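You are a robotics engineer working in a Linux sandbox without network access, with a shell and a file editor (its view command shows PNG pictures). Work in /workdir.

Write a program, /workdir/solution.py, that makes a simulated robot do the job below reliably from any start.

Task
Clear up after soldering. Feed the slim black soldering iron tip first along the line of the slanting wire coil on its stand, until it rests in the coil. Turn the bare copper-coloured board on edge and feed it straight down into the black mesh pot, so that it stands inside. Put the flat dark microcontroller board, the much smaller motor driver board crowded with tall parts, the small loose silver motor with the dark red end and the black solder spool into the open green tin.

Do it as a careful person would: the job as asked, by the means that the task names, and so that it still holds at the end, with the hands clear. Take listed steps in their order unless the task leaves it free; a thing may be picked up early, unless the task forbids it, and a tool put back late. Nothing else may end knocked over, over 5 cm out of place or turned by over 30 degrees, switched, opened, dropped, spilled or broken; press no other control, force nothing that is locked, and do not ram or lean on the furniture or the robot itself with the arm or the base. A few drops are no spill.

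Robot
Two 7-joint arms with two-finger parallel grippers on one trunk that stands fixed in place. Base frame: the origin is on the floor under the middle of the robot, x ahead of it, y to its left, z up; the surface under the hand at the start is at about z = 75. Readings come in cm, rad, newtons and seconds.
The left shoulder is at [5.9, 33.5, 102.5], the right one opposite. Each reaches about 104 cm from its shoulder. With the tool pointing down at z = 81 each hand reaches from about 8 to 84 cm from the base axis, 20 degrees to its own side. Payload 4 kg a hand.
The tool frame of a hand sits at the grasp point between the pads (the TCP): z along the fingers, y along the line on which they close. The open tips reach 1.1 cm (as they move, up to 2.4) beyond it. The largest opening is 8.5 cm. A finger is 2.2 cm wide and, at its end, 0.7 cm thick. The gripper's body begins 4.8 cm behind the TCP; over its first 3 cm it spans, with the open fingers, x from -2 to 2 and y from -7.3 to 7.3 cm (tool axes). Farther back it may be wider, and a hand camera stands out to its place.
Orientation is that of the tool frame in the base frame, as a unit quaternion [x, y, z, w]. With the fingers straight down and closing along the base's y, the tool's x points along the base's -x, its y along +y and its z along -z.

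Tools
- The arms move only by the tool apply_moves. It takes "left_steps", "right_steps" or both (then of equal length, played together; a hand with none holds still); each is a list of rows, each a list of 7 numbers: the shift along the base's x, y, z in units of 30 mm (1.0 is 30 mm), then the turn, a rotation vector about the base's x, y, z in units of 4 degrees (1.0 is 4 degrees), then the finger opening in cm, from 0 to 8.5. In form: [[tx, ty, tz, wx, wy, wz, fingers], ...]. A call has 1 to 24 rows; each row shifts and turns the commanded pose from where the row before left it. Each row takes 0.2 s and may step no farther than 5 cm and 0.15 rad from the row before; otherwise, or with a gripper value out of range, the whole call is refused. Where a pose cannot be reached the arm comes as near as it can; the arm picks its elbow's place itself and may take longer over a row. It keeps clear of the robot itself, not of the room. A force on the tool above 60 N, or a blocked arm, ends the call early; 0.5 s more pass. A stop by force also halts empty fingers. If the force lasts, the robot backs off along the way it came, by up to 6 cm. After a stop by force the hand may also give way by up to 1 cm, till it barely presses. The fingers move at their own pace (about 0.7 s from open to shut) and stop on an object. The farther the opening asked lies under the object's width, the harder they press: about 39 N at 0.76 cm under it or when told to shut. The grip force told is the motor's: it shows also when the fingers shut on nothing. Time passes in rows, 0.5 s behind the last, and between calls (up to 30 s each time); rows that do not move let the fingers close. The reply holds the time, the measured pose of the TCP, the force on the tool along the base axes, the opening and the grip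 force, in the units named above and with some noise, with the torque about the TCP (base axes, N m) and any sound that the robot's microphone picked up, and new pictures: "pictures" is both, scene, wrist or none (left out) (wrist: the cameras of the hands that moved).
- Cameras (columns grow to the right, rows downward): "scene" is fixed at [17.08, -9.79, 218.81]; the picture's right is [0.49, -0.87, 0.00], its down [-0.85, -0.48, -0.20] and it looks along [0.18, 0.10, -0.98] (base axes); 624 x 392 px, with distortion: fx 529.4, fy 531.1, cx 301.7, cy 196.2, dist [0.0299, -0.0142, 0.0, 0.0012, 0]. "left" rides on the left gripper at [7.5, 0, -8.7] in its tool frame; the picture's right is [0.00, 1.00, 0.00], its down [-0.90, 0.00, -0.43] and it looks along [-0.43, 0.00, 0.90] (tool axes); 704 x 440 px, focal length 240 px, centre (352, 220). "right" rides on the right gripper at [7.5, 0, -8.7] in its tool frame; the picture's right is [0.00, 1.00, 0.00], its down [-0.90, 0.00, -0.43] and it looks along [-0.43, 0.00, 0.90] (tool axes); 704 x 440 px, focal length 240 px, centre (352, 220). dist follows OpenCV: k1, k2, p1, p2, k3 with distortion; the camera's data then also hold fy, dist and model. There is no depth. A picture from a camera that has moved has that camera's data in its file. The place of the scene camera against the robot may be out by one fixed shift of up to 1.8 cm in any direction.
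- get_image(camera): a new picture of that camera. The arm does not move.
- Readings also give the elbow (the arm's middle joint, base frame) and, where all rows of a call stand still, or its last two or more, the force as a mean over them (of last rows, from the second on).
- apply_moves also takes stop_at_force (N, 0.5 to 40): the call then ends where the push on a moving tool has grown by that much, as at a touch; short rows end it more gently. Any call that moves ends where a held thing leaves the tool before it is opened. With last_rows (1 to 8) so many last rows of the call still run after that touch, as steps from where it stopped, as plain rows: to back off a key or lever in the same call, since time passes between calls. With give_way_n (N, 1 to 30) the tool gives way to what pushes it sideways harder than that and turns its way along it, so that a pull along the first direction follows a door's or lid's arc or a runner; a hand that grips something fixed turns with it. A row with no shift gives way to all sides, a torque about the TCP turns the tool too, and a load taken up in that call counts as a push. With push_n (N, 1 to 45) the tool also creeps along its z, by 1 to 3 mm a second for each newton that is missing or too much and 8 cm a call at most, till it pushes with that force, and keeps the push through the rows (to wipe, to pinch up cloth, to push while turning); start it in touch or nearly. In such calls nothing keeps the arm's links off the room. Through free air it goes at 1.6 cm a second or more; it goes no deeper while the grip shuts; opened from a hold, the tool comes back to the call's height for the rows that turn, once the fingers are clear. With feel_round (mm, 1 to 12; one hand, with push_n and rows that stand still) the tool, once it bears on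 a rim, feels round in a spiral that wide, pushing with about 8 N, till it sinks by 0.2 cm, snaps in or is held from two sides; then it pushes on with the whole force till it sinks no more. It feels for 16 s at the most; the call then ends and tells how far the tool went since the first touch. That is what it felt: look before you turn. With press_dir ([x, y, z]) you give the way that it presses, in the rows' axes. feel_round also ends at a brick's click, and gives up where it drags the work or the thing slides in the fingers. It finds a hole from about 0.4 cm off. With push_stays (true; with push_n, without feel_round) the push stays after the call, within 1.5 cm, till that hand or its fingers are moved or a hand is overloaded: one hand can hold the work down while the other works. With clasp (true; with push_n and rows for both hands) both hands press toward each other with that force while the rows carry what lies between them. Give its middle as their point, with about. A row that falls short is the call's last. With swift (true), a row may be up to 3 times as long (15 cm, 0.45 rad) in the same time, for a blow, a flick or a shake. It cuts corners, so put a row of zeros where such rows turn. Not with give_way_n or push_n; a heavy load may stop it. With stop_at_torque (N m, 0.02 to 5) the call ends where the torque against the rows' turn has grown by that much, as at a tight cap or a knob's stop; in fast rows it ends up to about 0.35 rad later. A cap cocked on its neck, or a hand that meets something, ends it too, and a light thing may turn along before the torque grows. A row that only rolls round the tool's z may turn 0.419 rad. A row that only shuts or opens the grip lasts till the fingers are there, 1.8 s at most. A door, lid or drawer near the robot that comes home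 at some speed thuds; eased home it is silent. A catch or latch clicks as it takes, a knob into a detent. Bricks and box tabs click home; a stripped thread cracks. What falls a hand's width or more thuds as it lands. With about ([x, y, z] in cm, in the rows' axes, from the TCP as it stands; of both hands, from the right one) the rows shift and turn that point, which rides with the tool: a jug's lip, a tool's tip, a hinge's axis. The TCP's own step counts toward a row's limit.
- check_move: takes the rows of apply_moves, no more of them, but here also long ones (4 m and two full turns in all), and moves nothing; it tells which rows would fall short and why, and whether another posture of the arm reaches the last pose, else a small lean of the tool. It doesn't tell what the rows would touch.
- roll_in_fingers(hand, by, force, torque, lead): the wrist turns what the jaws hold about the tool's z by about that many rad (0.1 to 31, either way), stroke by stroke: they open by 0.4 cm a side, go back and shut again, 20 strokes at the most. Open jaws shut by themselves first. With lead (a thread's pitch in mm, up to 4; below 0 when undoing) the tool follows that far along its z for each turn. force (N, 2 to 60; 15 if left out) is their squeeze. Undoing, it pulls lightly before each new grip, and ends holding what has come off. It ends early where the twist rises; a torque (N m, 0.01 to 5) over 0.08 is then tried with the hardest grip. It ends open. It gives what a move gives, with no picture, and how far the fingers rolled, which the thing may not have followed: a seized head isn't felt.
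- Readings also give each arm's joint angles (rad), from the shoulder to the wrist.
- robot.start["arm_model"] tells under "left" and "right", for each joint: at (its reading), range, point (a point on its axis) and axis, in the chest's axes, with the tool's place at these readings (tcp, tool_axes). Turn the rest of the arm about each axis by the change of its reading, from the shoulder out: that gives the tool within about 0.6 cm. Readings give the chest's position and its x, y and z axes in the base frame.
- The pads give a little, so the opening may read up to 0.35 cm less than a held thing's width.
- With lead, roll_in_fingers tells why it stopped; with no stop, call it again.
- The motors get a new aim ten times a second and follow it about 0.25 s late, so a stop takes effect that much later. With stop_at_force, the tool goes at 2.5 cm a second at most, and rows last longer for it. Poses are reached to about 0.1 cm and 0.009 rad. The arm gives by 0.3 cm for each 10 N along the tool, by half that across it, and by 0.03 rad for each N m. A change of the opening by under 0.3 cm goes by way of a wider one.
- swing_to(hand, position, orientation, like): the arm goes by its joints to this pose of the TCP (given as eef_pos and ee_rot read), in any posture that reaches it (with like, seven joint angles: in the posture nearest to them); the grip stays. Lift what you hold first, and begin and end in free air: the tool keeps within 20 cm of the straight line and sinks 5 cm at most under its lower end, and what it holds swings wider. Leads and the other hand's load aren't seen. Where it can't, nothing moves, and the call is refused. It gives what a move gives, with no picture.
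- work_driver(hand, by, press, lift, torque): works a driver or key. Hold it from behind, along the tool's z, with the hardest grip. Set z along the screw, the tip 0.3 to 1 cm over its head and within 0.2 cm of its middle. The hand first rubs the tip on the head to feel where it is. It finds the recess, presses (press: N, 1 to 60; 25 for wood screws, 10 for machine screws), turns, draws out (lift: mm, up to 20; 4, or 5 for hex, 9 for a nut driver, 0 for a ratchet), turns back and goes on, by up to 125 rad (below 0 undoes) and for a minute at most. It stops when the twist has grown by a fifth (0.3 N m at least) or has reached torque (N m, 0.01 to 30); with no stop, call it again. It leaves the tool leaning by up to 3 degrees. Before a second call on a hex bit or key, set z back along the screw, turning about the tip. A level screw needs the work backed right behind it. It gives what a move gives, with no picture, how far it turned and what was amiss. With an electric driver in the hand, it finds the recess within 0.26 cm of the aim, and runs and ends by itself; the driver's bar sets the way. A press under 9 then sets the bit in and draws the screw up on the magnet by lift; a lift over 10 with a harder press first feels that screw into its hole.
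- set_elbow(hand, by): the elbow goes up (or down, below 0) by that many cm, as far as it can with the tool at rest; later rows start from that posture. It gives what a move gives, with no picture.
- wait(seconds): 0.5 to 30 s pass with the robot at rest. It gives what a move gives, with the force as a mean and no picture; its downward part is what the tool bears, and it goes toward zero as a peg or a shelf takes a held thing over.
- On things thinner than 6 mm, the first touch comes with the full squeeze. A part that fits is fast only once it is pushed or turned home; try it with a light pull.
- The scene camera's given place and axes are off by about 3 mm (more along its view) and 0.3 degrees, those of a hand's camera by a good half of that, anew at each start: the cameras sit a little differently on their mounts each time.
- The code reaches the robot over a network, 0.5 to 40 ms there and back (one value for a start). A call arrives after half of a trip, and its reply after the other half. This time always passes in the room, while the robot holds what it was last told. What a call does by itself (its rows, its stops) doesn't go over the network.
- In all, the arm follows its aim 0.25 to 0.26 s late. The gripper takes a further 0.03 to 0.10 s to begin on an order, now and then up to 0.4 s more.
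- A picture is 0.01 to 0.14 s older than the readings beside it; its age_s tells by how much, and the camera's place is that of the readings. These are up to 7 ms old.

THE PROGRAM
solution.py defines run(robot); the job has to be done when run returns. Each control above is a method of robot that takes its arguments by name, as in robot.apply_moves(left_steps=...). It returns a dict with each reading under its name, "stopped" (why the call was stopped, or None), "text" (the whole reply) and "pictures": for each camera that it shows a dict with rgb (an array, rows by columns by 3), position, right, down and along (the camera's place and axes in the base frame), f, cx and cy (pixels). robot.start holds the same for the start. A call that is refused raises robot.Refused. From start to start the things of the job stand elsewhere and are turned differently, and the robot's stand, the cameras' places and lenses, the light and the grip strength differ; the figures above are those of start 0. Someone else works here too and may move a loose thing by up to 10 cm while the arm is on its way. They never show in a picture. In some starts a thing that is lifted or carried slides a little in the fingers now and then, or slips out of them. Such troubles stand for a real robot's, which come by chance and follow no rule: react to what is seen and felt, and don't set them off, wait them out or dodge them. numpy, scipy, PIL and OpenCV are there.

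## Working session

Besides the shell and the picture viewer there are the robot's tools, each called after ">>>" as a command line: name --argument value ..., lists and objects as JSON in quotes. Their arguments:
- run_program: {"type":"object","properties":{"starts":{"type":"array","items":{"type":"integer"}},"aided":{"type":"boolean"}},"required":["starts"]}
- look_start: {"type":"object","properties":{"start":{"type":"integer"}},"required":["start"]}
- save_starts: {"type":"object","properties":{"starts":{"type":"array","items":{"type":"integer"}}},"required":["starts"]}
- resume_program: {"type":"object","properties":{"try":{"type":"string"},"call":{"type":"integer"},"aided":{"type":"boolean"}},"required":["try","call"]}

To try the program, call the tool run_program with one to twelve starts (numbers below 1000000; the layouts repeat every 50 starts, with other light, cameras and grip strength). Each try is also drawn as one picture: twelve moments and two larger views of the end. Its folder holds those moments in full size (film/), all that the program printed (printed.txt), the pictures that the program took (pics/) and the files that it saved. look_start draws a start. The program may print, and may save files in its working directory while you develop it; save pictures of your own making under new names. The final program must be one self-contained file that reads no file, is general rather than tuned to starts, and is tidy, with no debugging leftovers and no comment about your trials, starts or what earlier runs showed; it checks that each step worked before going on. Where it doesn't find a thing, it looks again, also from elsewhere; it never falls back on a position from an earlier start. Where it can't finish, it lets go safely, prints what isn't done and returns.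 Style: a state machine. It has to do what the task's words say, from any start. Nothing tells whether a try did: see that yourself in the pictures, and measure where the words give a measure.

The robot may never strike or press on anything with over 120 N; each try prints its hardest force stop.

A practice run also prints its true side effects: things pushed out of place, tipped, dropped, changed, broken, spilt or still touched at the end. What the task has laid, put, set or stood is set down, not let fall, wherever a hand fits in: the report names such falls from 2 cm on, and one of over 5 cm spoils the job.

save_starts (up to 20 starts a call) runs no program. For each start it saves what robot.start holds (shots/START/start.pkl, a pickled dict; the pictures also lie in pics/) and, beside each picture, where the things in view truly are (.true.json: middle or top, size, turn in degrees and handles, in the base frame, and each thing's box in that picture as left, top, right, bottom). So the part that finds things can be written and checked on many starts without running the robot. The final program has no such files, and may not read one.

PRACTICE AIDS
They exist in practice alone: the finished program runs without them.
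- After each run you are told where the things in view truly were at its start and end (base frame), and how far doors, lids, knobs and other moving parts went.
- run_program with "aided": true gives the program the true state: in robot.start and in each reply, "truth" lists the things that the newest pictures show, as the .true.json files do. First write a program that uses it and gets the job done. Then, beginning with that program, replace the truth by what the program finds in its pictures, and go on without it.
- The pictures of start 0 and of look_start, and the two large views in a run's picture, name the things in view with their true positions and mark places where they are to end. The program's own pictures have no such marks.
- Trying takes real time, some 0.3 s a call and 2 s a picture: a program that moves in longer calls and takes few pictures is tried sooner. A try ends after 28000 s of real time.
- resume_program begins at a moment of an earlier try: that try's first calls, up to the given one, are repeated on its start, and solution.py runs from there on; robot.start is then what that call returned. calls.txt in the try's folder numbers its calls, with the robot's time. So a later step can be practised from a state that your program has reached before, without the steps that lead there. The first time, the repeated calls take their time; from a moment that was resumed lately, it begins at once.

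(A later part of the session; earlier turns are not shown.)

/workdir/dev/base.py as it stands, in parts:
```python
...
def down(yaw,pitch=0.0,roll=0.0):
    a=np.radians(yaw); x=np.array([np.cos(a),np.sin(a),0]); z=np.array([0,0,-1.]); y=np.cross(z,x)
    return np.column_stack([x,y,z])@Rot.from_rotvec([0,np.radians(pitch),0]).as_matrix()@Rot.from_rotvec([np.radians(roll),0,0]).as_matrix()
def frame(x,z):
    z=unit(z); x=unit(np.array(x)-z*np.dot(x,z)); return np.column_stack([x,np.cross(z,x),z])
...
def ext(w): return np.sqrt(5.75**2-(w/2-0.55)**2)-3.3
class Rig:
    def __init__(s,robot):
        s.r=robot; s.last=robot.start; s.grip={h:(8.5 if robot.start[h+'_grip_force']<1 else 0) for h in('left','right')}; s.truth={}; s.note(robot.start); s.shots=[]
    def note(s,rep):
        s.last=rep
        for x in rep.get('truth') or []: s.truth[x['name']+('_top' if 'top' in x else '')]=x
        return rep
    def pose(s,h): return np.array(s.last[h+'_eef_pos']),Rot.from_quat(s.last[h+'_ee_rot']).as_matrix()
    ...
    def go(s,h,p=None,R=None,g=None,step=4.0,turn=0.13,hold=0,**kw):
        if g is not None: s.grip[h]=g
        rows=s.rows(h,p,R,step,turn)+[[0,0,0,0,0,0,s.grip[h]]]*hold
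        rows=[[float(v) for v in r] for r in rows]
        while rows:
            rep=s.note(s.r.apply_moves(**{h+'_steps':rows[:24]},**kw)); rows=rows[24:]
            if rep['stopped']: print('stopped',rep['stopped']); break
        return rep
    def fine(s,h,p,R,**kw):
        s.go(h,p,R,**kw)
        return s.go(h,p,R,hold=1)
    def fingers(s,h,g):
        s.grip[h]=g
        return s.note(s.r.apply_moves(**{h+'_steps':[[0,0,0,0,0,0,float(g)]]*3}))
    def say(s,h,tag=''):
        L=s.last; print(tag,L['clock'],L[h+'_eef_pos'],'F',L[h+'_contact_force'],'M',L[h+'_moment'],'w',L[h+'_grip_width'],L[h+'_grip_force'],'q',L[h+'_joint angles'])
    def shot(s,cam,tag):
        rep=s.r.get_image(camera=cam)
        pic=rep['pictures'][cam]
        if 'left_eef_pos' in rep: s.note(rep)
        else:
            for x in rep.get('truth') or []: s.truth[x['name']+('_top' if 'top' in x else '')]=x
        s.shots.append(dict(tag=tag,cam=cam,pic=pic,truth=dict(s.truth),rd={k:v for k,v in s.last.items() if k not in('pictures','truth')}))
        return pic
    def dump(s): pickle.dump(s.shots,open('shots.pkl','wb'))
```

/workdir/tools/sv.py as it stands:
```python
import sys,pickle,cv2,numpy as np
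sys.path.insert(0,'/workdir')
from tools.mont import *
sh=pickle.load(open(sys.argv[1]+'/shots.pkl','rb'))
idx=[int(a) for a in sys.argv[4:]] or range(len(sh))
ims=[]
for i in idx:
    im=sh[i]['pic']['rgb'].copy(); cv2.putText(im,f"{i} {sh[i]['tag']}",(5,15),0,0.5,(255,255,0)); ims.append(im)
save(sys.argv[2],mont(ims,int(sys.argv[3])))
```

View /workdir/v/a.png

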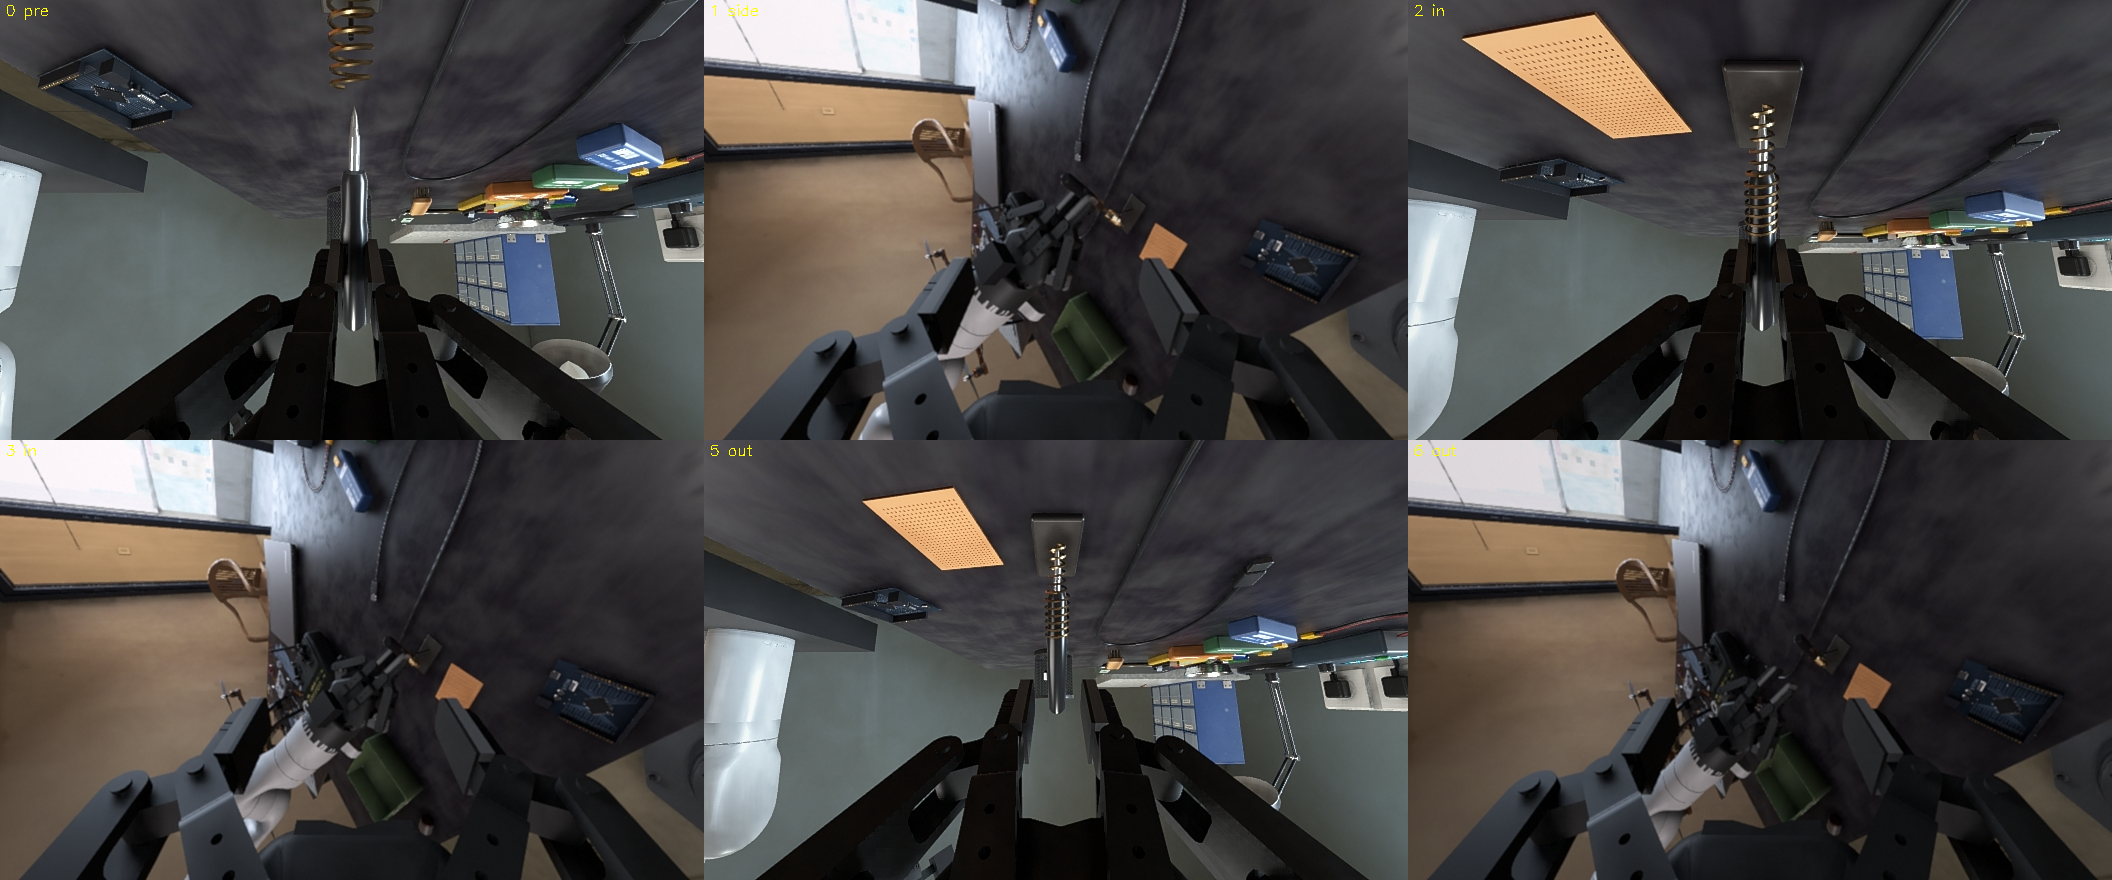

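```bash
cd /workdir; cat > dev/ex5.py <<'E'
def run(robot):
    g=Rig(robot); T=g.truth
    g.go('right',[45,-35,105],down(90))
    t=T['copper perfboard']; c=np.array(t['centre']); az=(t['yaw']+90+0)%180
    R=down(az)
    g.go('left',[c[0],c[1],95],R,g=6.0); g.fine('left',[c[0],c[1],77.4],R); g.say('left'); g.shot('left','pre')
    g.go('left',[c[0],c[1],76.6],R,step=0.08,stop_at_force=2); g.say('left','touch')
    g.fingers('left',0); g.say('left','shut')
    g.go('left',[c[0],c[1],80],R,step=1,hold=1); g.say('left','up'); g.shot('left','up'); print(T['copper perfboard'])
    RA=down(90,-45); H=np.array([52,-10,86.])
    g.go('left',H+[0,0,2],R,step=2)
    g.fine('left',H,RA,step=2,turn=0.1); g.say('left','H'); g.shot('left','H'); print(T['copper perfboard'])
    p,RA=g.pose('left'); C=p+RA[:,2]*2.0
    zB=RA[:,0]; RB=frame([1,0,0],zB); pB=C-zB*(3.3-1.2+2.4)
    g.go('right',pB-zB*8,RB,g=2.0); g.say('right'); g.fine('right',pB-zB*3,RB); g.shot('right','near')
    g.go('right',pB,RB,step=0.5,stop_at_force=3); g.say('right'); g.shot('right','on'); g.shot('left','on')
    g.fingers('right',0); g.say('right','shut'); g.say('left'); g.fingers('left',6.5); g.say('right')
    g.go('left',p-RA[:,2]*5,RA,step=1.5); g.shot('left','away'); print(T['copper perfboard'])
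    g.go('left',[45,15,100],down(90))
    pot=np.array(T['pen pot']['centre'])
    R=down(0); g.go('right',[pB[0],pB[1],96],R,step=2,turn=0.1); g.fine('right',[pot[0],pot[1],94.5],R,step=2); g.shot('right','over'); print(T['copper perfboard'])
    g.go('right',[pot[0],pot[1],84.5],R,step=1,hold=1); g.say('right'); g.shot('right','in')
    g.go('right',[pot[0],pot[1],82],R,step=0.15,stop_at_force=2); g.say('right'); print(T['copper perfboard'])
    g.fingers('right',0.8); g.say('right'); g.shot('right','open'); print(T['copper perfboard'])
    g.go('right',[pot[0],pot[1],92],R,step=0.7,hold=3); g.shot('right','out'); print(T['copper perfboard'],T['pen pot'])
    g.dump()
E
cat dev/base.py dev/ex5.py > solution.py
```

```text
(no output)
```

>>> run_program --starts '[15]' --aided true

```text
start 15: the program ran to its end; ended at 50 s after 36 calls; force stops 0; side effects: none; picture: runs/008_start15/film.png
truly, at the start (base frame, cm): cordless soldering iron middle [48.8, -3.8, 75.6], turned -90.0 degrees; iron stand coil top [67.0, -1.0, 76.2], turned -90.0 degrees; copper perfboard middle [51.5, -11.2, 75.1], turned -2.0 degrees; pen pot top [56.9, -30.2, 75.4], turned 19.0 degrees; microcontroller board middle [48.8, 1.9, 75.7], turned -89.0 degrees; battery tin top [52.4, 33.1, 75.4], turned 4.0 degrees; motor driver board middle [68.9, 14.8, 76.4], turned -137.0 degrees; small brushed motor middle [56.8, 56.0, 76.2], turned 130.0 degrees; solder spool middle [47.6, 52.9, 76.7], turned 118.0 degrees; battery tin middle [52.4, 33.1, 77.5], turned 4.0 degrees; anticlockwise propeller middle [73.9, 63.5, 98.0], turned -90.0 degrees; front left motor middle [73.9, 63.5, 94.8], turned to 0.0 degrees (shut 0.0, open 360.0); iron stand middle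 [67.0, -3.0, 78.2], turned -90.0 degrees; pen pot middle [56.9, -30.2, 79.9], turned 19.0 degrees
truly, at the end (base frame, cm): cordless soldering iron middle [48.8, -3.8, 75.6], turned -90.0 degrees; iron stand coil top [67.0, -1.0, 76.2], turned -90.0 degrees; copper perfboard middle [52.2, -11.1, 75.1], turned -2.0 degrees; pen pot top [56.9, -30.2, 75.4], turned 19.0 degrees; microcontroller board middle [48.8, 1.9, 75.7], turned -89.0 degrees; battery tin top [52.4, 33.1, 75.4], turned 4.0 degrees; motor driver board middle [68.9, 14.8, 76.4], turned -137.0 degrees; small brushed motor middle [56.8, 56.0, 76.2], turned 130.0 degrees; solder spool middle [47.6, 52.9, 76.7], turned 118.0 degrees; pen pot middle [56.9, -30.2, 79.9], turned 19.0 degrees; bench brush middle [80.0, -41.0, 76.4], turned -80.0 degrees; iron power switch middle [45.8, -3.0, 75.3], slid to 0.0 (shut 0.0, open 0.6); battery tin middle [52.4, 33.1, 77.5], turned 4.0 degrees; data cable middle [77.6, -11.2, 75.3]; iron stand middle [67.0, -3.0, 78.2], turned -90.0 degrees; usb plug middle [82.3, -6.2, 75.4], turned 17.0 degrees
truly, parts that move: front left motor turns from 0 (shut) to 360 (open) degrees: 0 at the start, 0 to 0 on the way, 0 at the end; iron power switch slides from 0 (shut) to 6 (open) mm: 0 at the start, 0 to 0 on the way, 0 at the end
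0.56, 1.073, -0.531, 1.138, -2.011]
{'name': 'copper perfboard', 'centre': [52.2, -11.1, 75.1], 'size': [5.0, 6.6, 0.2], 'yaw': -2.0, 'tilt': 0, 'foot_top_z': [75.0, 75.2]}
H 18.2 [52.02, -9.96, 85.95] F [0.4, 0.6, -0.3] M [0.02, -0.03, 0.03] w 0.01 18.0 q [0.459, 0.801, 0.054, 1.637, -1.258, 0.789, -1.018]
{'name': 'copper perfboard', 'centre': [52.2, -11.1, 75.1], 'size': [5.0, 6.6, 0.2], 'yaw': -2.0, 'tilt': 0, 'foot_top_z': [75.0, 75.2]}
 22.6 [52.0, -20.22, 93.42] F [0.3, 0.6, -1.0] M [0.07, 0.02, 0.01] w 1.97 0.1 q [-0.051, 0.614, 0.22, 1.723, -0.941, 1.267, 0.759]
 26.1 [51.94, -14.74, 87.73] F [0.9, 0.5, 0.5] M [0.02, 0.02, -0.02] w 1.97 0.0 q [0.023, 0.7, 0.154, 1.796, -1.049, 1.089, 0.836]
shut 27.5 [51.95, -14.72, 87.73] F [-0.3, -0.1, -0.5] M [0.0, 0.01, 0.0] w 0.02 19.3 q [0.023, 0.7, 0.154, 1.796, -1.049, 1.089, 0.836]
 27.5 [52.02, -9.96, 85.96] F [-0.5, -0.1, -0.3] M [0.0, -0.01, 0.0] w 0.01 18.7 q [0.459, 0.801, 0.054, 1.637, -1.258, 0.789, -1.018]
 29.2 [51.95, -14.72, 87.73] F [-0.1, 0.7, -0.1] M [0.03, 0.01, 0.0] w 0.02 19.1 q [0.023, 0.7, 0.154, 1.796, -1.049, 1.089, 0.836]
{'name': 'copper perfboard', 'centre': [52.2, -11.1, 75.1], 'size': [5.0, 6.6, 0.2], 'yaw': -2.0, 'tilt': 0, 'foot_top_z': [75.0, 75.2]}
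{'name': 'copper perfboard', 'centre': [52.2, -11.1, 75.1], 'size': [5.0, 6.6, 0.2], 'yaw': -2.0, 'tilt': 0, 'foot_top_z': [75.0, 75.2]}
 40.7 [56.83, -30.12, 84.37] F [0.4, -0.5, 0.0] M [-0.02, 0.0, 0.03] w 0.02 19.2 q [0.347, 0.712, 0.476, 1.587, -0.377, 0.934, 0.257]
stopped stopped in row 16 (right hand): the force on the tool changed by as much as was asked; the commanded pose now lies on the row's line, as far along as the tool got
 44.8 [56.84, -30.23, 82.03] F [0.6, -0.5, 0.7] M [0.01, -0.01, -0.01] w 0.02 14.5 q [0.33, 0.752, 0.456, 1.597, -0.394, 0.892, 0.274]
{'name': 'copper perfboard', 'centre': [52.2, -11.1, 75.1], 'size': [5.0, 6.6, 0.2], 'yaw': -2.0, 'tilt': 0, 'foot_top_z': [75.0, 75.2]}
 45.9 [56.88, -30.21, 82.13] F [-0.6, -0.1, 3.9] M [-0.03, -0.05, -0.01] w 0.04 0.1 q [0.33, 0.749, 0.456, 1.599, -0.394, 0.89, 0.274]
{'name': 'copper perfboard', 'centre': [52.2, -11.1, 75.1], 'size': [5.0, 6.6, 0.2], 'yaw': -2.0, 'tilt': 0, 'foot_top_z': [75.0, 75.2]}
{'name': 'copper perfboard', 'centre': [52.2, -11.1, 75.1], 'size': [5.0, 6.6, 0.2], 'yaw': -2.0, 'tilt': 0, 'foot_top_z': [75.0, 75.2]} {'name': 'pen pot', 'centre': [56.9, -30.2, 79.9], 'size': [8.0, 8.0, 9.8], 'yaw': 19.0, 'tilt': 0, 'foot_top_z': [75.0, 84.8]}
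```

```bash
cd /workdir; head -5 runs/008_start15/printed.txt; python3 tools/sv.py runs/008_start15 v/a.png 3 0 1 5
```

```text
 8.9 [51.46, -11.16, 77.19] F [-0.1, -0.2, -0.6] M [0.05, 0.0, -0.02] w 6.04 0.1 q [1.0, 1.077, 0.552, 1.075, -0.543, 1.122, -1.997]
stopped stopped in row 5 (left hand): the force on the tool changed by as much as was asked; the commanded pose now lies on the row's line, as far along as the tool got
touch 10.5 [51.59, -11.2, 76.88] F [0.1, 0.0, 0.6] M [-0.01, 0.03, 0.01] w 6.04 0.1 q [1.002, 1.086, 0.553, 1.066, -0.539, 1.122, -2.004]
shut 12.4 [51.6, -11.38, 77.52] F [-2.6, 0.8, 8.3] M [0.03, 0.06, 0.05] w 0.01 13.8 q [1.004, 1.073, 0.553, 1.072, -0.539, 1.121, -2.0]
stopped stopped in row 3 (left hand): the held thing left the tool; the commanded pose is now the measured one
```

View /workdir/v/a.png

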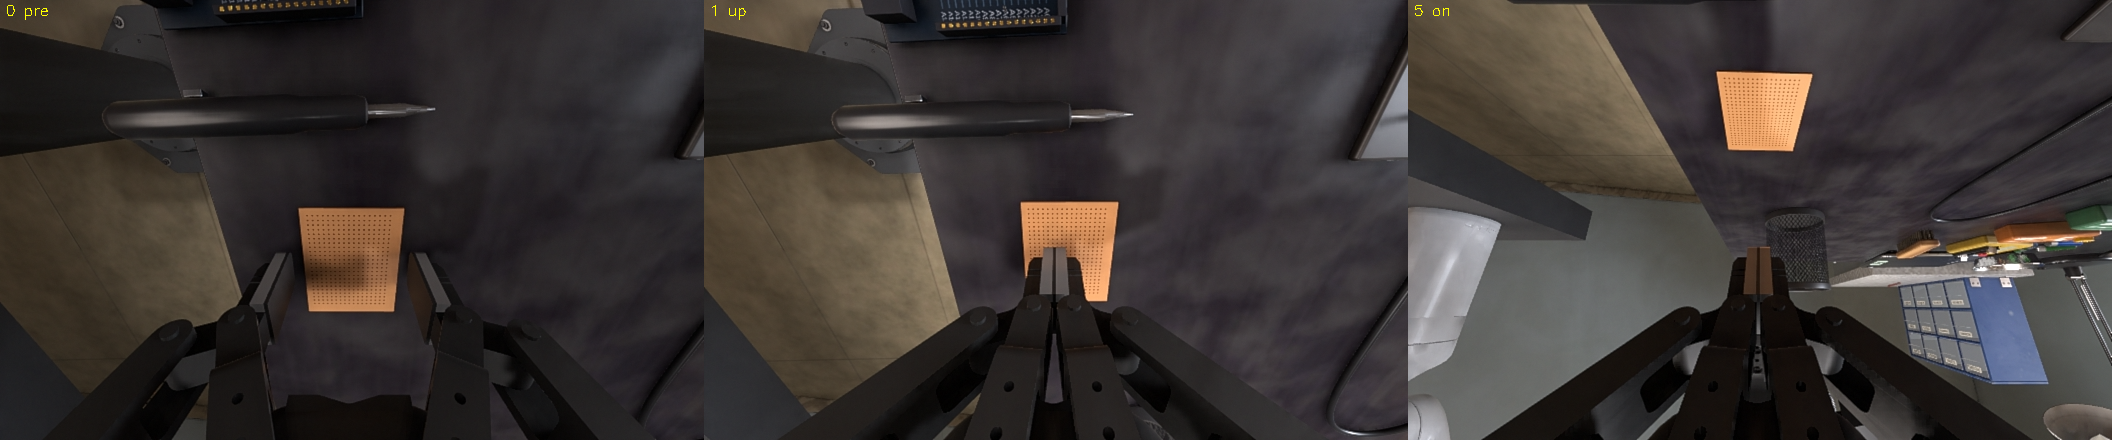

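```bash
cd /workdir; cat > dev/ex6.py <<'E'
def run(robot):
    g=Rig(robot); T=g.truth
    g.go('right',[45,-35,105],down(90))
    first=True
    for name,w0,press,seq,push in [('A',5.8,0.0,[4.6],0),('B',5.8,0.2,[4.6],0),('C',5.8,0.2,[5.4,5.0,4.6,4.2],0),('D',5.8,0,[4.6],8),('E',5.8,0.4,[4.2],0),('F',5.8,0.3,[0],0)]:
        t=T['copper perfboard']; c=np.array(t['centre']); az=(t['yaw']+90+0)%180
        R=down(az)
        if first: g.go('left',[c[0],c[1],95],R,g=w0); first=False
        g.fine('left',[c[0],c[1],77.6],R,g=w0)
        g.go('left',[c[0],c[1],76.6],R,step=0.1,stop_at_force=2); g.say('left',name+' touch')
        if press: g.go('left',g.pose('left')[0]-[0,0,press],R,hold=1); g.say('left','press')
        for w in seq:
            if push: g.grip['left']=w; g.note(robot.apply_moves(left_steps=[[0,0,0,0,0,0,w0]]*4+[[0,0,0,0,0,0,w]]*4,push_n=push))
            else: g.fingers('left',w)
            g.say('left',f'shut {w}')
        p=g.pose('left')[0]
        g.go('left',p+[0,0,1.5],R,step=0.5,hold=1); g.say('left','up'); g.shot('left',name); print(T['copper perfboard']['centre'],T['copper perfboard']['tilt'],np.array(T['copper perfboard']['centre'])-g.pose('left')[0])
        g.go('left',[p[0],p[1],77.25],R,step=0.5); g.fingers('left',w0); g.go('left',[p[0],p[1],79],R); g.shot('left','x'); g.shots.pop()
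    g.dump()
E
cat dev/base.py dev/ex6.py > solution.py
```

```text
(no output)
```

>>> run_program --starts '[15]' --aided true

```text
start 15: the program ran to its end; ended at 74 s after 69 calls; force stops 0; side effects: none; picture: runs/009_start15/film.png
truly, at the start (base frame, cm): cordless soldering iron middle [48.8, -3.8, 75.6], turned -90.0 degrees; iron stand coil top [67.0, -1.0, 76.2], turned -90.0 degrees; copper perfboard middle [51.5, -11.2, 75.1], turned -2.0 degrees; pen pot top [56.9, -30.2, 75.4], turned 19.0 degrees; microcontroller board middle [48.8, 1.9, 75.7], turned -89.0 degrees; battery tin top [52.4, 33.1, 75.4], turned 4.0 degrees; motor driver board middle [68.9, 14.8, 76.4], turned -137.0 degrees; small brushed motor middle [56.8, 56.0, 76.2], turned 130.0 degrees; solder spool middle [47.6, 52.9, 76.7], turned 118.0 degrees; battery tin middle [52.4, 33.1, 77.5], turned 4.0 degrees; anticlockwise propeller middle [73.9, 63.5, 98.0], turned -90.0 degrees; front left motor middle [73.9, 63.5, 94.8], turned to 0.0 degrees (shut 0.0, open 360.0); iron stand middle [67.0, -3.0, 78.2], turned -90.0 degrees; pen pot middle [56.9, -30.2, 79.9], turned 19.0 degrees
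truly, at the end (base frame, cm): cordless soldering iron middle [48.8, -3.8, 75.6], turned -90.0 degrees; iron stand coil top [67.0, -1.0, 76.2], turned -90.0 degrees; copper perfboard middle [52.5, -11.2, 75.1], turned -2.0 degrees; pen pot top [56.9, -30.2, 75.4], turned 19.0 degrees; microcontroller board middle [48.8, 1.9, 75.7], turned -89.0 degrees; battery tin top [52.4, 33.1, 75.4], turned 4.0 degrees; motor driver board middle [68.9, 14.8, 76.4], turned -137.0 degrees; small brushed motor middle [56.8, 56.0, 76.2], turned 130.0 degrees; solder spool middle [47.6, 52.9, 76.7], turned 118.0 degrees; iron power switch middle [45.8, -3.0, 75.3], slid to 0.0 (shut 0.0, open 0.6); iron stand middle [67.0, -3.0, 78.2], turned -90.0 degrees; pen pot middle [56.9, -30.2, 79.9], turned 19.0 degrees; data cable middle [77.6, -11.2, 75.3]; usb plug middle [82.3, -6.2, 75.4], turned 17.0 degrees; round data plug middle [84.2, 13.2, 77.1], turned -14.0 degrees; bench brush middle [80.0, -41.0, 76.4], turned -80.0 degrees
truly, parts that move: front left motor turns from 0 (shut) to 360 (open) degrees: 0 at the start, 0 to 0 on the way, 0 at the end; iron power switch slides from 0 (shut) to 6 (open) mm: 0 at the start, 0 to 0 on the way, 0 at the end
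.47]
stopped stopped in row 10 (left hand): the force on the tool changed by as much as was asked; the commanded pose now lies on the row's line, as far along as the tool got
D touch 45.4 [51.17, -11.03, 76.92] F [-0.1, 0.3, 1.0] M [-0.01, 0.01, -0.02] w 5.84 0.1 q [0.998, 1.07, 0.529, 1.094, -0.518, 1.101, -2.009]
shut 4.6 47.9 [51.24, -11.09, 77.24] F [0.0, 0.9, 8.2] M [0.03, 0.05, 0.01] w 4.72 3.3 q [0.997, 1.065, 0.527, 1.094, -0.52, 1.101, -2.005]
stopped stopped in row 3 (left hand): the held thing left the tool; the commanded pose is now the measured one
up 48.9 [51.15, -11.01, 77.32] F [-0.6, -0.2, -0.6] M [0.0, 0.01, -0.02] w 4.6 0.0 q [0.997, 1.063, 0.527, 1.096, -0.518, 1.103, -2.007]
[51.2, -11.0, 75.1] 0 [ 0.05  0.01 -2.22]
stopped stopped in row 10 (left hand): the force on the tool changed by as much as was asked; the commanded pose now lies on the row's line, as far along as the tool got
E touch 55.9 [51.47, -11.02, 76.93] F [0.1, -0.2, 1.3] M [-0.02, 0.07, 0.04] w 5.81 0.6 q [0.991, 1.07, 0.524, 1.089, -0.517, 1.098, -2.005]
press 56.8 [51.5, -11.0, 76.92] F [1.3, 1.3, 5.3] M [0.04, 0.14, 0.05] w 5.84 1.3 q [0.995, 1.073, 0.527, 1.087, -0.515, 1.1, -2.018]
shut 4.2 58.3 [51.42, -11.19, 77.3] F [-2.4, 1.3, 11.5] M [0.02, 0.22, 0.01] w 4.28 3.8 q [0.997, 1.068, 0.529, 1.082, -0.513, 1.107, -2.021]
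stopped stopped in row 4 (left hand): the held thing left the tool; the commanded pose is now the measured one
up 59.5 [51.41, -11.13, 77.5] F [0.1, 0.3, 0.6] M [0.02, 0.0, -0.05] w 4.21 0.1 q [0.99, 1.073, 0.525, 1.063, -0.51, 1.134, -2.021]
[51.4, -11.0, 75.1] 0 [-0.01  0.13 -2.4 ]
stopped stopped in row 9 (left hand): the force on the tool changed by as much as was asked; the commanded pose now lies on the row's line, as far along as the tool got
F touch 66.5 [51.53, -11.04, 76.95] F [-1.2, 0.1, 1.1] M [-0.02, -0.07, -0.04] w 5.82 0.0 q [0.988, 1.075, 0.52, 1.075, -0.51, 1.11, -2.016]
press 67.5 [51.55, -11.04, 76.95] F [-0.1, -0.6, 4.8] M [0.05, 0.13, 0.04] w 5.82 0.5 q [0.99, 1.07, 0.518, 1.089, -0.51, 1.094, -2.004]
shut 0 69.2 [51.51, -11.26, 77.52] F [-3.3, -0.3, 12.4] M [0.07, 0.02, -0.04] w 0.0 14.0 q [0.99, 1.059, 0.517, 1.091, -0.513, 1.096, -2.005]
stopped stopped in row 4 (left hand): the held thing left the tool; the commanded pose is now the measured one
up 70.4 [51.39, -10.99, 77.88] F [-0.8, -0.7, -0.1] M [0.01, -0.02, -0.02] w 0.0 19.8 q [0.993, 1.063, 0.525, 1.07, -0.499, 1.129, -2.019]
[52.1, -11.0, 75.1] 0 [ 0.71 -0.01 -2.78]
```

```bash
cd /workdir; sed 's/ q \[.*//' runs/009_start15/printed.txt | grep -v '^stopped.*changed'
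```

```text
A touch 10.9 [51.56, -11.19, 76.92] F [-0.7, 0.2, 0.2] M [0.02, -0.02, 0.0] w 5.84 0.1
shut 4.6 12.4 [51.61, -11.27, 77.3] F [0.3, -0.2, 6.0] M [0.05, 0.06, 0.01] w 4.42 2.5
up 13.8 [51.54, -11.04, 78.42] F [0.0, 0.8, 0.2] M [-0.01, -0.01, -0.01] w 4.63 0.0
[51.6, -11.2, 75.1] 0 [ 0.06 -0.16 -3.32]
B touch 21.1 [51.23, -11.25, 76.94] F [-0.3, 0.3, -0.3] M [-0.03, 0.02, 0.03] w 5.84 0.0
press 22.0 [51.31, -11.3, 76.91] F [-0.9, 0.3, 2.4] M [0.01, -0.08, 0.01] w 5.87 0.4
shut 4.6 23.3 [51.49, -11.33, 77.26] F [-0.7, 1.0, 7.3] M [0.06, 0.02, -0.02] w 4.68 2.8
stopped stopped in row 3 (left hand): the held thing left the tool; the commanded pose is now the measured one
up 24.4 [51.3, -11.19, 77.4] F [-0.1, -0.5, -0.2] M [0.01, -0.02, 0.0] w 4.57 0.0
[51.4, -11.1, 75.1] 0 [ 0.1   0.09 -2.3 ]
C touch 31.5 [51.41, -11.13, 76.94] F [-0.4, 0.6, 1.3] M [-0.02, 0.01, 0.0] w 5.78 0.4
press 32.4 [51.42, -11.15, 76.94] F [-1.1, 0.5, 3.2] M [0.02, 0.02, 0.03] w 5.82 0.7
shut 5.4 33.7 [51.48, -11.15, 77.05] F [-1.7, 0.2, 5.7] M [0.07, 0.06, 0.0] w 5.22 1.9
shut 5.0 34.8 [51.44, -11.15, 77.09] F [-1.9, 0.3, 6.2] M [0.03, 0.08, 0.04] w 5.0 2.1
shut 4.6 36.1 [51.49, -11.22, 77.29] F [-1.8, 0.4, 9.7] M [0.0, 0.08, 0.01] w 4.41 2.8
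shut 4.2 37.4 [51.54, -11.22, 77.32] F [0.1, 1.1, 9.1] M [0.0, 0.11, 0.0] w 4.22 2.8
stopped stopped in row 4 (left hand): the held thing left the tool; the commanded pose is now the measured one
up 38.6 [51.48, -11.02, 77.57] F [0.6, -0.1, 0.2] M [0.0, 0.03, 0.0] w 4.22 0.0
[51.4, -11.0, 75.1] 0 [-0.08  0.02 -2.47]
D touch 45.4 [51.17, -11.03, 76.92] F [-0.1, 0.3, 1.0] M [-0.01, 0.01, -0.02] w 5.84 0.1
shut 4.6 47.9 [51.24, -11.09, 77.24] F [0.0, 0.9, 8.2] M [0.03, 0.05, 0.01] w 4.72 3.3
stopped stopped in row 3 (left hand): the held thing left the tool; the commanded pose is now the measured one
up 48.9 [51.15, -11.01, 77.32] F [-0.6, -0.2, -0.6] M [0.0, 0.01, -0.02] w 4.6 0.0
[51.2, -11.0, 75.1] 0 [ 0.05  0.01 -2.22]
E touch 55.9 [51.47, -11.02, 76.93] F [0.1, -0.2, 1.3] M [-0.02, 0.07, 0.04] w 5.81 0.6
press 56.8 [51.5, -11.0, 76.92] F [1.3, 1.3, 5.3] M [0.04, 0.14, 0.05] w 5.84 1.3
shut 4.2 58.3 [51.42, -11.19, 77.3] F [-2.4, 1.3, 11.5] M [0.02, 0.22, 0.01] w 4.28 3.8
stopped stopped in row 4 (left hand): the held thing left the tool; the commanded pose is now the measured one
up 59.5 [51.41, -11.13, 77.5] F [0.1, 0.3, 0.6] M [0.02, 0.0, -0.05] w 4.21 0.1
[51.4, -11.0, 75.1] 0 [-0.01  0.13 -2.4 ]
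F touch 66.5 [51.53, -11.04, 76.95] F [-1.2, 0.1, 1.1] M [-0.02, -0.07, -0.04] w 5.82 0.0
press 67.5 [51.55, -11.04, 76.95] F [-0.1, -0.6, 4.8] M [0.05, 0.13, 0.04] w 5.82 0.5
shut 0 69.2 [51.51, -11.26, 77.52] F [-3.3, -0.3, 12.4] M [0.07, 0.02, -0.04] w 0.0 14.0
stopped stopped in row 4 (left hand): the held thing left the tool; the commanded pose is now the measured one
up 70.4 [51.39, -10.99, 77.88] F [-0.8, -0.7, -0.1] M [0.01, -0.02, -0.02] w 0.0 19.8
[52.1, -11.0, 75.1] 0 [ 0.71 -0.01 -2.78]
```

```bash
cd /workdir; cat > dev/ex6.py <<'E'
def run(robot):
    g=Rig(robot); T=g.truth
    g.go('right',[45,-35,105],down(90))
    first=True
    for name,w0,w1,n,pitch in [('A',5.5,4.9,1,0),('B',5.5,4.8,1,0),('C',5.5,4.8,8,0),('D',5.5,4.7,8,0),('E',5.5,4.8,8,15),('F',5.5,4.6,8,15),('G',5.5,4.4,8,35)]:
        t=T['copper perfboard']; c=np.array(t['centre']); az=(t['yaw']+90+0)%180
        R=down(az,pitch)
        corner=R@[-1.1*np.sign(pitch)*np.sign(R[2,0])*-1*-1 if False else -1.1*np.sign(R[2,0]) if pitch else 0,0,ext(w0)]
        at=lambda z:np.array([c[0],c[1],z])-corner
        if first: g.go('left',[c[0],c[1],95],R,g=w0); first=False
        g.go('left',at(76.5),R,g=w0); g.fine('left',at(75.5),R)
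        g.go('left',at(74.6),R,step=0.1,stop_at_force=2); g.say('left',name+' touch')
        g.grip['left']=w1
        g.note(robot.apply_moves(left_steps=[[0,0,0,0,0,0,float(w)] for w in np.linspace(w0,w1,n+1)[1:]]+[[0,0,0,0,0,0,w1]]*2))
        g.say('left',f'shut {w1}')
        p=g.pose('left')[0]
        g.go('left',p+[0,0,1.5],R,step=0.25,hold=1); g.say('left','up'); g.shot('left',name); print(T['copper perfboard']['centre'],T['copper perfboard']['tilt'],np.array(T['copper perfboard']['centre'])-g.pose('left')[0])
        g.go('left',p+[0,0,0.1],R,step=0.5); g.fingers('left',w0+.3); g.go('left',p+[0,0,2],R); g.shot('left','x'); g.shots.pop()
    g.dump()
E
cat dev/base.py dev/ex6.py > solution.py
```

```text
(no output)
```

>>> run_program --starts '[15]' --aided true

```text
start 15: the program ran to its end; ended at 100 s after 79 calls; force stops 0; side effects: none; picture: runs/010_start15/film.png
truly, at the start (base frame, cm): cordless soldering iron middle [48.8, -3.8, 75.6], turned -90.0 degrees; iron stand coil top [67.0, -1.0, 76.2], turned -90.0 degrees; copper perfboard middle [51.5, -11.2, 75.1], turned -2.0 degrees; pen pot top [56.9, -30.2, 75.4], turned 19.0 degrees; microcontroller board middle [48.8, 1.9, 75.7], turned -89.0 degrees; battery tin top [52.4, 33.1, 75.4], turned 4.0 degrees; motor driver board middle [68.9, 14.8, 76.4], turned -137.0 degrees; small brushed motor middle [56.8, 56.0, 76.2], turned 130.0 degrees; solder spool middle [47.6, 52.9, 76.7], turned 118.0 degrees; battery tin middle [52.4, 33.1, 77.5], turned 4.0 degrees; anticlockwise propeller middle [73.9, 63.5, 98.0], turned -90.0 degrees; front left motor middle [73.9, 63.5, 94.8], turned to 0.0 degrees (shut 0.0, open 360.0); iron stand middle [67.0,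 -3.0, 78.2], turned -90.0 degrees; pen pot middle [56.9, -30.2, 79.9], turned 19.0 degrees
truly, at the end (base frame, cm): cordless soldering iron middle [48.8, -3.8, 75.6], turned -90.0 degrees; iron stand coil top [67.0, -1.0, 76.2], turned -90.0 degrees; copper perfboard middle [51.3, -11.3, 75.1], turned -3.0 degrees; pen pot top [56.9, -30.2, 75.4], turned 19.0 degrees; microcontroller board middle [48.8, 1.9, 75.7], turned -89.0 degrees; battery tin top [52.4, 33.1, 75.4], turned 4.0 degrees; motor driver board middle [68.9, 14.8, 76.4], turned -137.0 degrees; small brushed motor middle [56.8, 56.0, 76.2], turned 130.0 degrees; solder spool middle [47.6, 52.9, 76.7], turned 118.0 degrees; iron power switch middle [45.8, -3.0, 75.3], slid to 0.0 (shut 0.0, open 0.6); iron stand middle [67.0, -3.0, 78.2], turned -90.0 degrees; pen pot middle [56.9, -30.2, 79.9], turned 19.0 degrees; data cable middle [77.6, -11.2, 75.3]; usb plug middle [82.3, -6.2, 75.4], turned 17.0 degrees; round data plug middle [84.2, 13.2, 77.1], turned -14.0 degrees; bench brush middle [80.0, -41.0, 76.4], turned -80.0 degrees
truly, parts that move: front left motor turns from 0 (shut) to 360 (open) degrees: 0 at the start, 0 to 0 on the way, 0 at the end; iron power switch slides from 0 (shut) to 6 (open) mm: 0 at the start, 0 to 0 on the way, 0 at the end
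] F [-0.1, 0.6, 0.1] M [0.0, -0.04, -0.04] w 4.83 0.2 q [0.993, 1.056, 0.531, 1.066, -0.506, 1.14, -2.018]
[51.5, -11.2, 75.1] 0 [ 0.1  -0.04 -3.37]
stopped stopped in row 9 (left hand): the force on the tool changed by as much as was asked; the commanded pose now lies on the row's line, as far along as the tool got
D touch 47.4 [51.42, -11.24, 77.0] F [-0.2, 0.8, -0.2] M [0.01, 0.03, 0.0] w 5.48 0.1 q [0.993, 1.073, 0.522, 1.079, -0.51, 1.105, -2.014]
shut 4.7 50.4 [51.4, -11.27, 77.26] F [-0.5, 1.3, 5.0] M [-0.01, 0.04, 0.03] w 4.75 1.8 q [0.991, 1.07, 0.522, 1.077, -0.51, 1.112, -2.016]
up 52.3 [51.46, -11.24, 78.46] F [0.8, -0.1, -0.2] M [0.01, -0.02, -0.01] w 4.62 0.1 q [0.993, 1.056, 0.527, 1.068, -0.504, 1.134, -2.028]
[51.4, -11.2, 75.1] 0 [-0.06  0.04 -3.36]
stopped stopped in row 11 (left hand): the force on the tool changed by as much as was asked; the commanded pose now lies on the row's line, as far along as the tool got
E touch 61.3 [51.46, -10.61, 77.19] F [0.1, -0.5, -0.1] M [0.0, -0.03, 0.0] w 5.54 0.1 q [1.031, 1.227, 0.606, 0.75, -0.377, 1.435, -2.196]
shut 4.8 64.4 [51.47, -10.6, 77.31] F [-0.3, -1.2, 3.3] M [0.0, 0.03, -0.03] w 4.98 3.5 q [1.031, 1.223, 0.606, 0.756, -0.375, 1.431, -2.194]
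up 66.3 [51.52, -10.62, 78.73] F [-0.4, -0.5, -0.7] M [0.02, -0.06, -0.02] w 4.98 3.7 q [1.03, 1.208, 0.609, 0.742, -0.37, 1.459, -2.194]
[51.5, -11.2, 76.5] 0 [-0.02 -0.58 -2.23]
stopped stopped in row 9 (left hand): the force on the tool changed by as much as was asked; the commanded pose now lies on the row's line, as far along as the tool got
F touch 74.7 [51.4, -10.66, 77.2] F [0.8, 0.3, 0.1] M [-0.02, 0.02, -0.02] w 5.51 0.0 q [1.031, 1.223, 0.6, 0.756, -0.37, 1.429, -2.199]
shut 4.6 77.7 [51.42, -10.72, 77.35] F [-0.3, 1.2, 2.8] M [-0.01, -0.12, -0.02] w 4.96 10.9 q [1.028, 1.229, 0.599, 0.74, -0.37, 1.442, -2.201]
up 79.6 [51.33, -10.65, 78.77] F [-0.2, 0.8, -0.3] M [-0.01, -0.01, -0.02] w 4.96 11.6 q [1.028, 1.208, 0.6, 0.738, -0.365, 1.464, -2.199]
[51.3, -11.2, 76.5] 0 [-0.03 -0.55 -2.27]
G touch 91.1 [50.79, -10.74, 77.66] F [0.4, -0.4, 0.2] M [0.01, 0.02, 0.02] w 5.56 0.1 q [0.956, 1.525, 1.108, 0.021, -0.728, 1.991, -2.363]
shut 4.4 94.3 [50.81, -10.74, 77.72] F [-0.2, -0.7, 0.5] M [-0.02, 0.01, -0.01] w 4.47 0.0 q [0.955, 1.524, 1.107, 0.023, -0.73, 1.993, -2.363]
up 96.8 [50.37, -10.08, 78.79] F [0.6, 0.4, 0.1] M [0.03, 0.0, 0.02] w 4.47 0.0 q [0.976, 1.52, 1.403, 0.03, -0.988, 2.032, -2.354]
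[51.3, -11.3, 75.1] 0 [ 0.93 -1.22 -3.69]
```

```bash
cd /workdir; sed 's/ q \[.*//' runs/010_start15/printed.txt | grep -v '^stopped.*changed'
```

```text
A touch 11.5 [51.56, -11.23, 76.99] F [-0.7, 0.9, -0.6] M [-0.03, 0.02, -0.01] w 5.52 0.0
shut 4.9 12.8 [51.57, -11.24, 77.09] F [0.6, -0.1, 3.3] M [0.01, -0.05, 0.0] w 4.94 0.3
up 14.7 [51.61, -11.24, 78.5] F [0.2, 1.0, -0.2] M [-0.02, 0.0, 0.01] w 4.92 0.1
[51.5, -11.2, 75.1] 0 [-0.11  0.04 -3.4 ]
B touch 23.0 [51.38, -11.17, 76.99] F [-0.1, 0.5, 0.9] M [0.0, -0.02, -0.02] w 5.53 0.0
shut 4.8 24.5 [51.5, -11.21, 77.3] F [-0.3, 0.7, 4.7] M [0.03, 0.01, 0.0] w 4.66 1.2
up 26.4 [51.38, -11.13, 78.58] F [0.1, 0.2, 0.0] M [0.02, 0.0, 0.01] w 4.78 0.0
[51.4, -11.2, 75.1] 0 [ 0.02 -0.07 -3.48]
C touch 34.6 [51.56, -11.3, 77.02] F [-0.2, 0.6, 0.9] M [-0.01, -0.02, -0.02] w 5.47 0.1
shut 4.8 37.2 [51.51, -11.24, 77.24] F [-1.0, 0.6, 4.4] M [0.0, 0.01, -0.01] w 4.7 1.6
up 39.1 [51.4, -11.16, 78.47] F [-0.1, 0.6, 0.1] M [0.0, -0.04, -0.04] w 4.83 0.2
[51.5, -11.2, 75.1] 0 [ 0.1  -0.04 -3.37]
D touch 47.4 [51.42, -11.24, 77.0] F [-0.2, 0.8, -0.2] M [0.01, 0.03, 0.0] w 5.48 0.1
shut 4.7 50.4 [51.4, -11.27, 77.26] F [-0.5, 1.3, 5.0] M [-0.01, 0.04, 0.03] w 4.75 1.8
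up 52.3 [51.46, -11.24, 78.46] F [0.8, -0.1, -0.2] M [0.01, -0.02, -0.01] w 4.62 0.1
[51.4, -11.2, 75.1] 0 [-0.06  0.04 -3.36]
E touch 61.3 [51.46, -10.61, 77.19] F [0.1, -0.5, -0.1] M [0.0, -0.03, 0.0] w 5.54 0.1
shut 4.8 64.4 [51.47, -10.6, 77.31] F [-0.3, -1.2, 3.3] M [0.0, 0.03, -0.03] w 4.98 3.5
up 66.3 [51.52, -10.62, 78.73] F [-0.4, -0.5, -0.7] M [0.02, -0.06, -0.02] w 4.98 3.7
[51.5, -11.2, 76.5] 0 [-0.02 -0.58 -2.23]
F touch 74.7 [51.4, -10.66, 77.2] F [0.8, 0.3, 0.1] M [-0.02, 0.02, -0.02] w 5.51 0.0
shut 4.6 77.7 [51.42, -10.72, 77.35] F [-0.3, 1.2, 2.8] M [-0.01, -0.12, -0.02] w 4.96 10.9
up 79.6 [51.33, -10.65, 78.77] F [-0.2, 0.8, -0.3] M [-0.01, -0.01, -0.02] w 4.96 11.6
[51.3, -11.2, 76.5] 0 [-0.03 -0.55 -2.27]
G touch 91.1 [50.79, -10.74, 77.66] F [0.4, -0.4, 0.2] M [0.01, 0.02, 0.02] w 5.56 0.1
shut 4.4 94.3 [50.81, -10.74, 77.72] F [-0.2, -0.7, 0.5] M [-0.02, 0.01, -0.01] w 4.47 0.0
up 96.8 [50.37, -10.08, 78.79] F [0.6, 0.4, 0.1] M [0.03, 0.0, 0.02] w 4.47 0.0
[51.3, -11.3, 75.1] 0 [ 0.93 -1.22 -3.69]
```

```bash
cd /workdir; cat > dev/ex6.py <<'E'
def run(robot):
    g=Rig(robot); T=g.truth; h='right'
    first=True
    for name,w0,w1,n,pitch in [('A',5.6,4.2,6,15),('B',5.6,0,1,15),('C',5.6,4.5,4,8),('D',5.6,4.5,4,25),('E',5.6,4.0,4,25),('F',5.6,4.5,4,40),('G',5.6,4.0,4,40),('H',5.6,4.5,1,-20),('I',5.6,4.5,4,-20)]:
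        t=T['copper perfboard']; c=np.array(t['centre']); az=(t['yaw']+90+0)%180
        R=down(az,pitch)
        corner=R@[-1.1*np.sign(R[2,0]),0,ext(w0)]
        at=lambda z:np.array([c[0],c[1],z])-corner
        if first: g.go(h,[c[0],c[1],95],R,g=w0); first=False
        g.go(h,at(77.5),R,g=w0); g.fine(h,at(75.4),R)
        g.go(h,at(74.6),R,step=0.1,stop_at_force=2)
        g.grip[h]=w1
        g.note(robot.apply_moves(right_steps=[[0,0,0,0,0,0,float(w)] for w in np.linspace(w0,w1,n+1)[1:]]+[[0,0,0,0,0,0,w1]]*2))
        g.say(h,f'{name} pitch {pitch} shut {w1}')
        p=g.pose(h)[0]
        def rep(tag):
            g.shot(h,name); q,Q=g.pose(h); t=T['copper perfboard']; print('   ',tag,g.last[h+'_grip_width'],g.last[h+'_grip_force'],t['tilt'],(Q.T@(np.array(t['centre'])-q)).round(2))
        g.go(h,p+[0,0,1.5],R,step=0.4,hold=1); rep('up')
        if T['copper perfboard']['centre'][2]>75.5:
            g.go(h,p+[0,0,7],R,step=2)
            g.go(h,p+[0,0,7],down(az,pitch+(40 if pitch<20 else -40)),turn=0.13); rep('turned')
            g.go(h,p+[0,0,5],R)
        g.go(h,p+[0,0,0.1],R,step=1); g.fingers(h,w0+.3); g.go(h,p+[0,0,2],R); g.shot(h,'x'); g.shots.pop()
    g.dump()
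E
cat dev/base.py dev/ex6.py > solution.py
```

```text
(no output)
```

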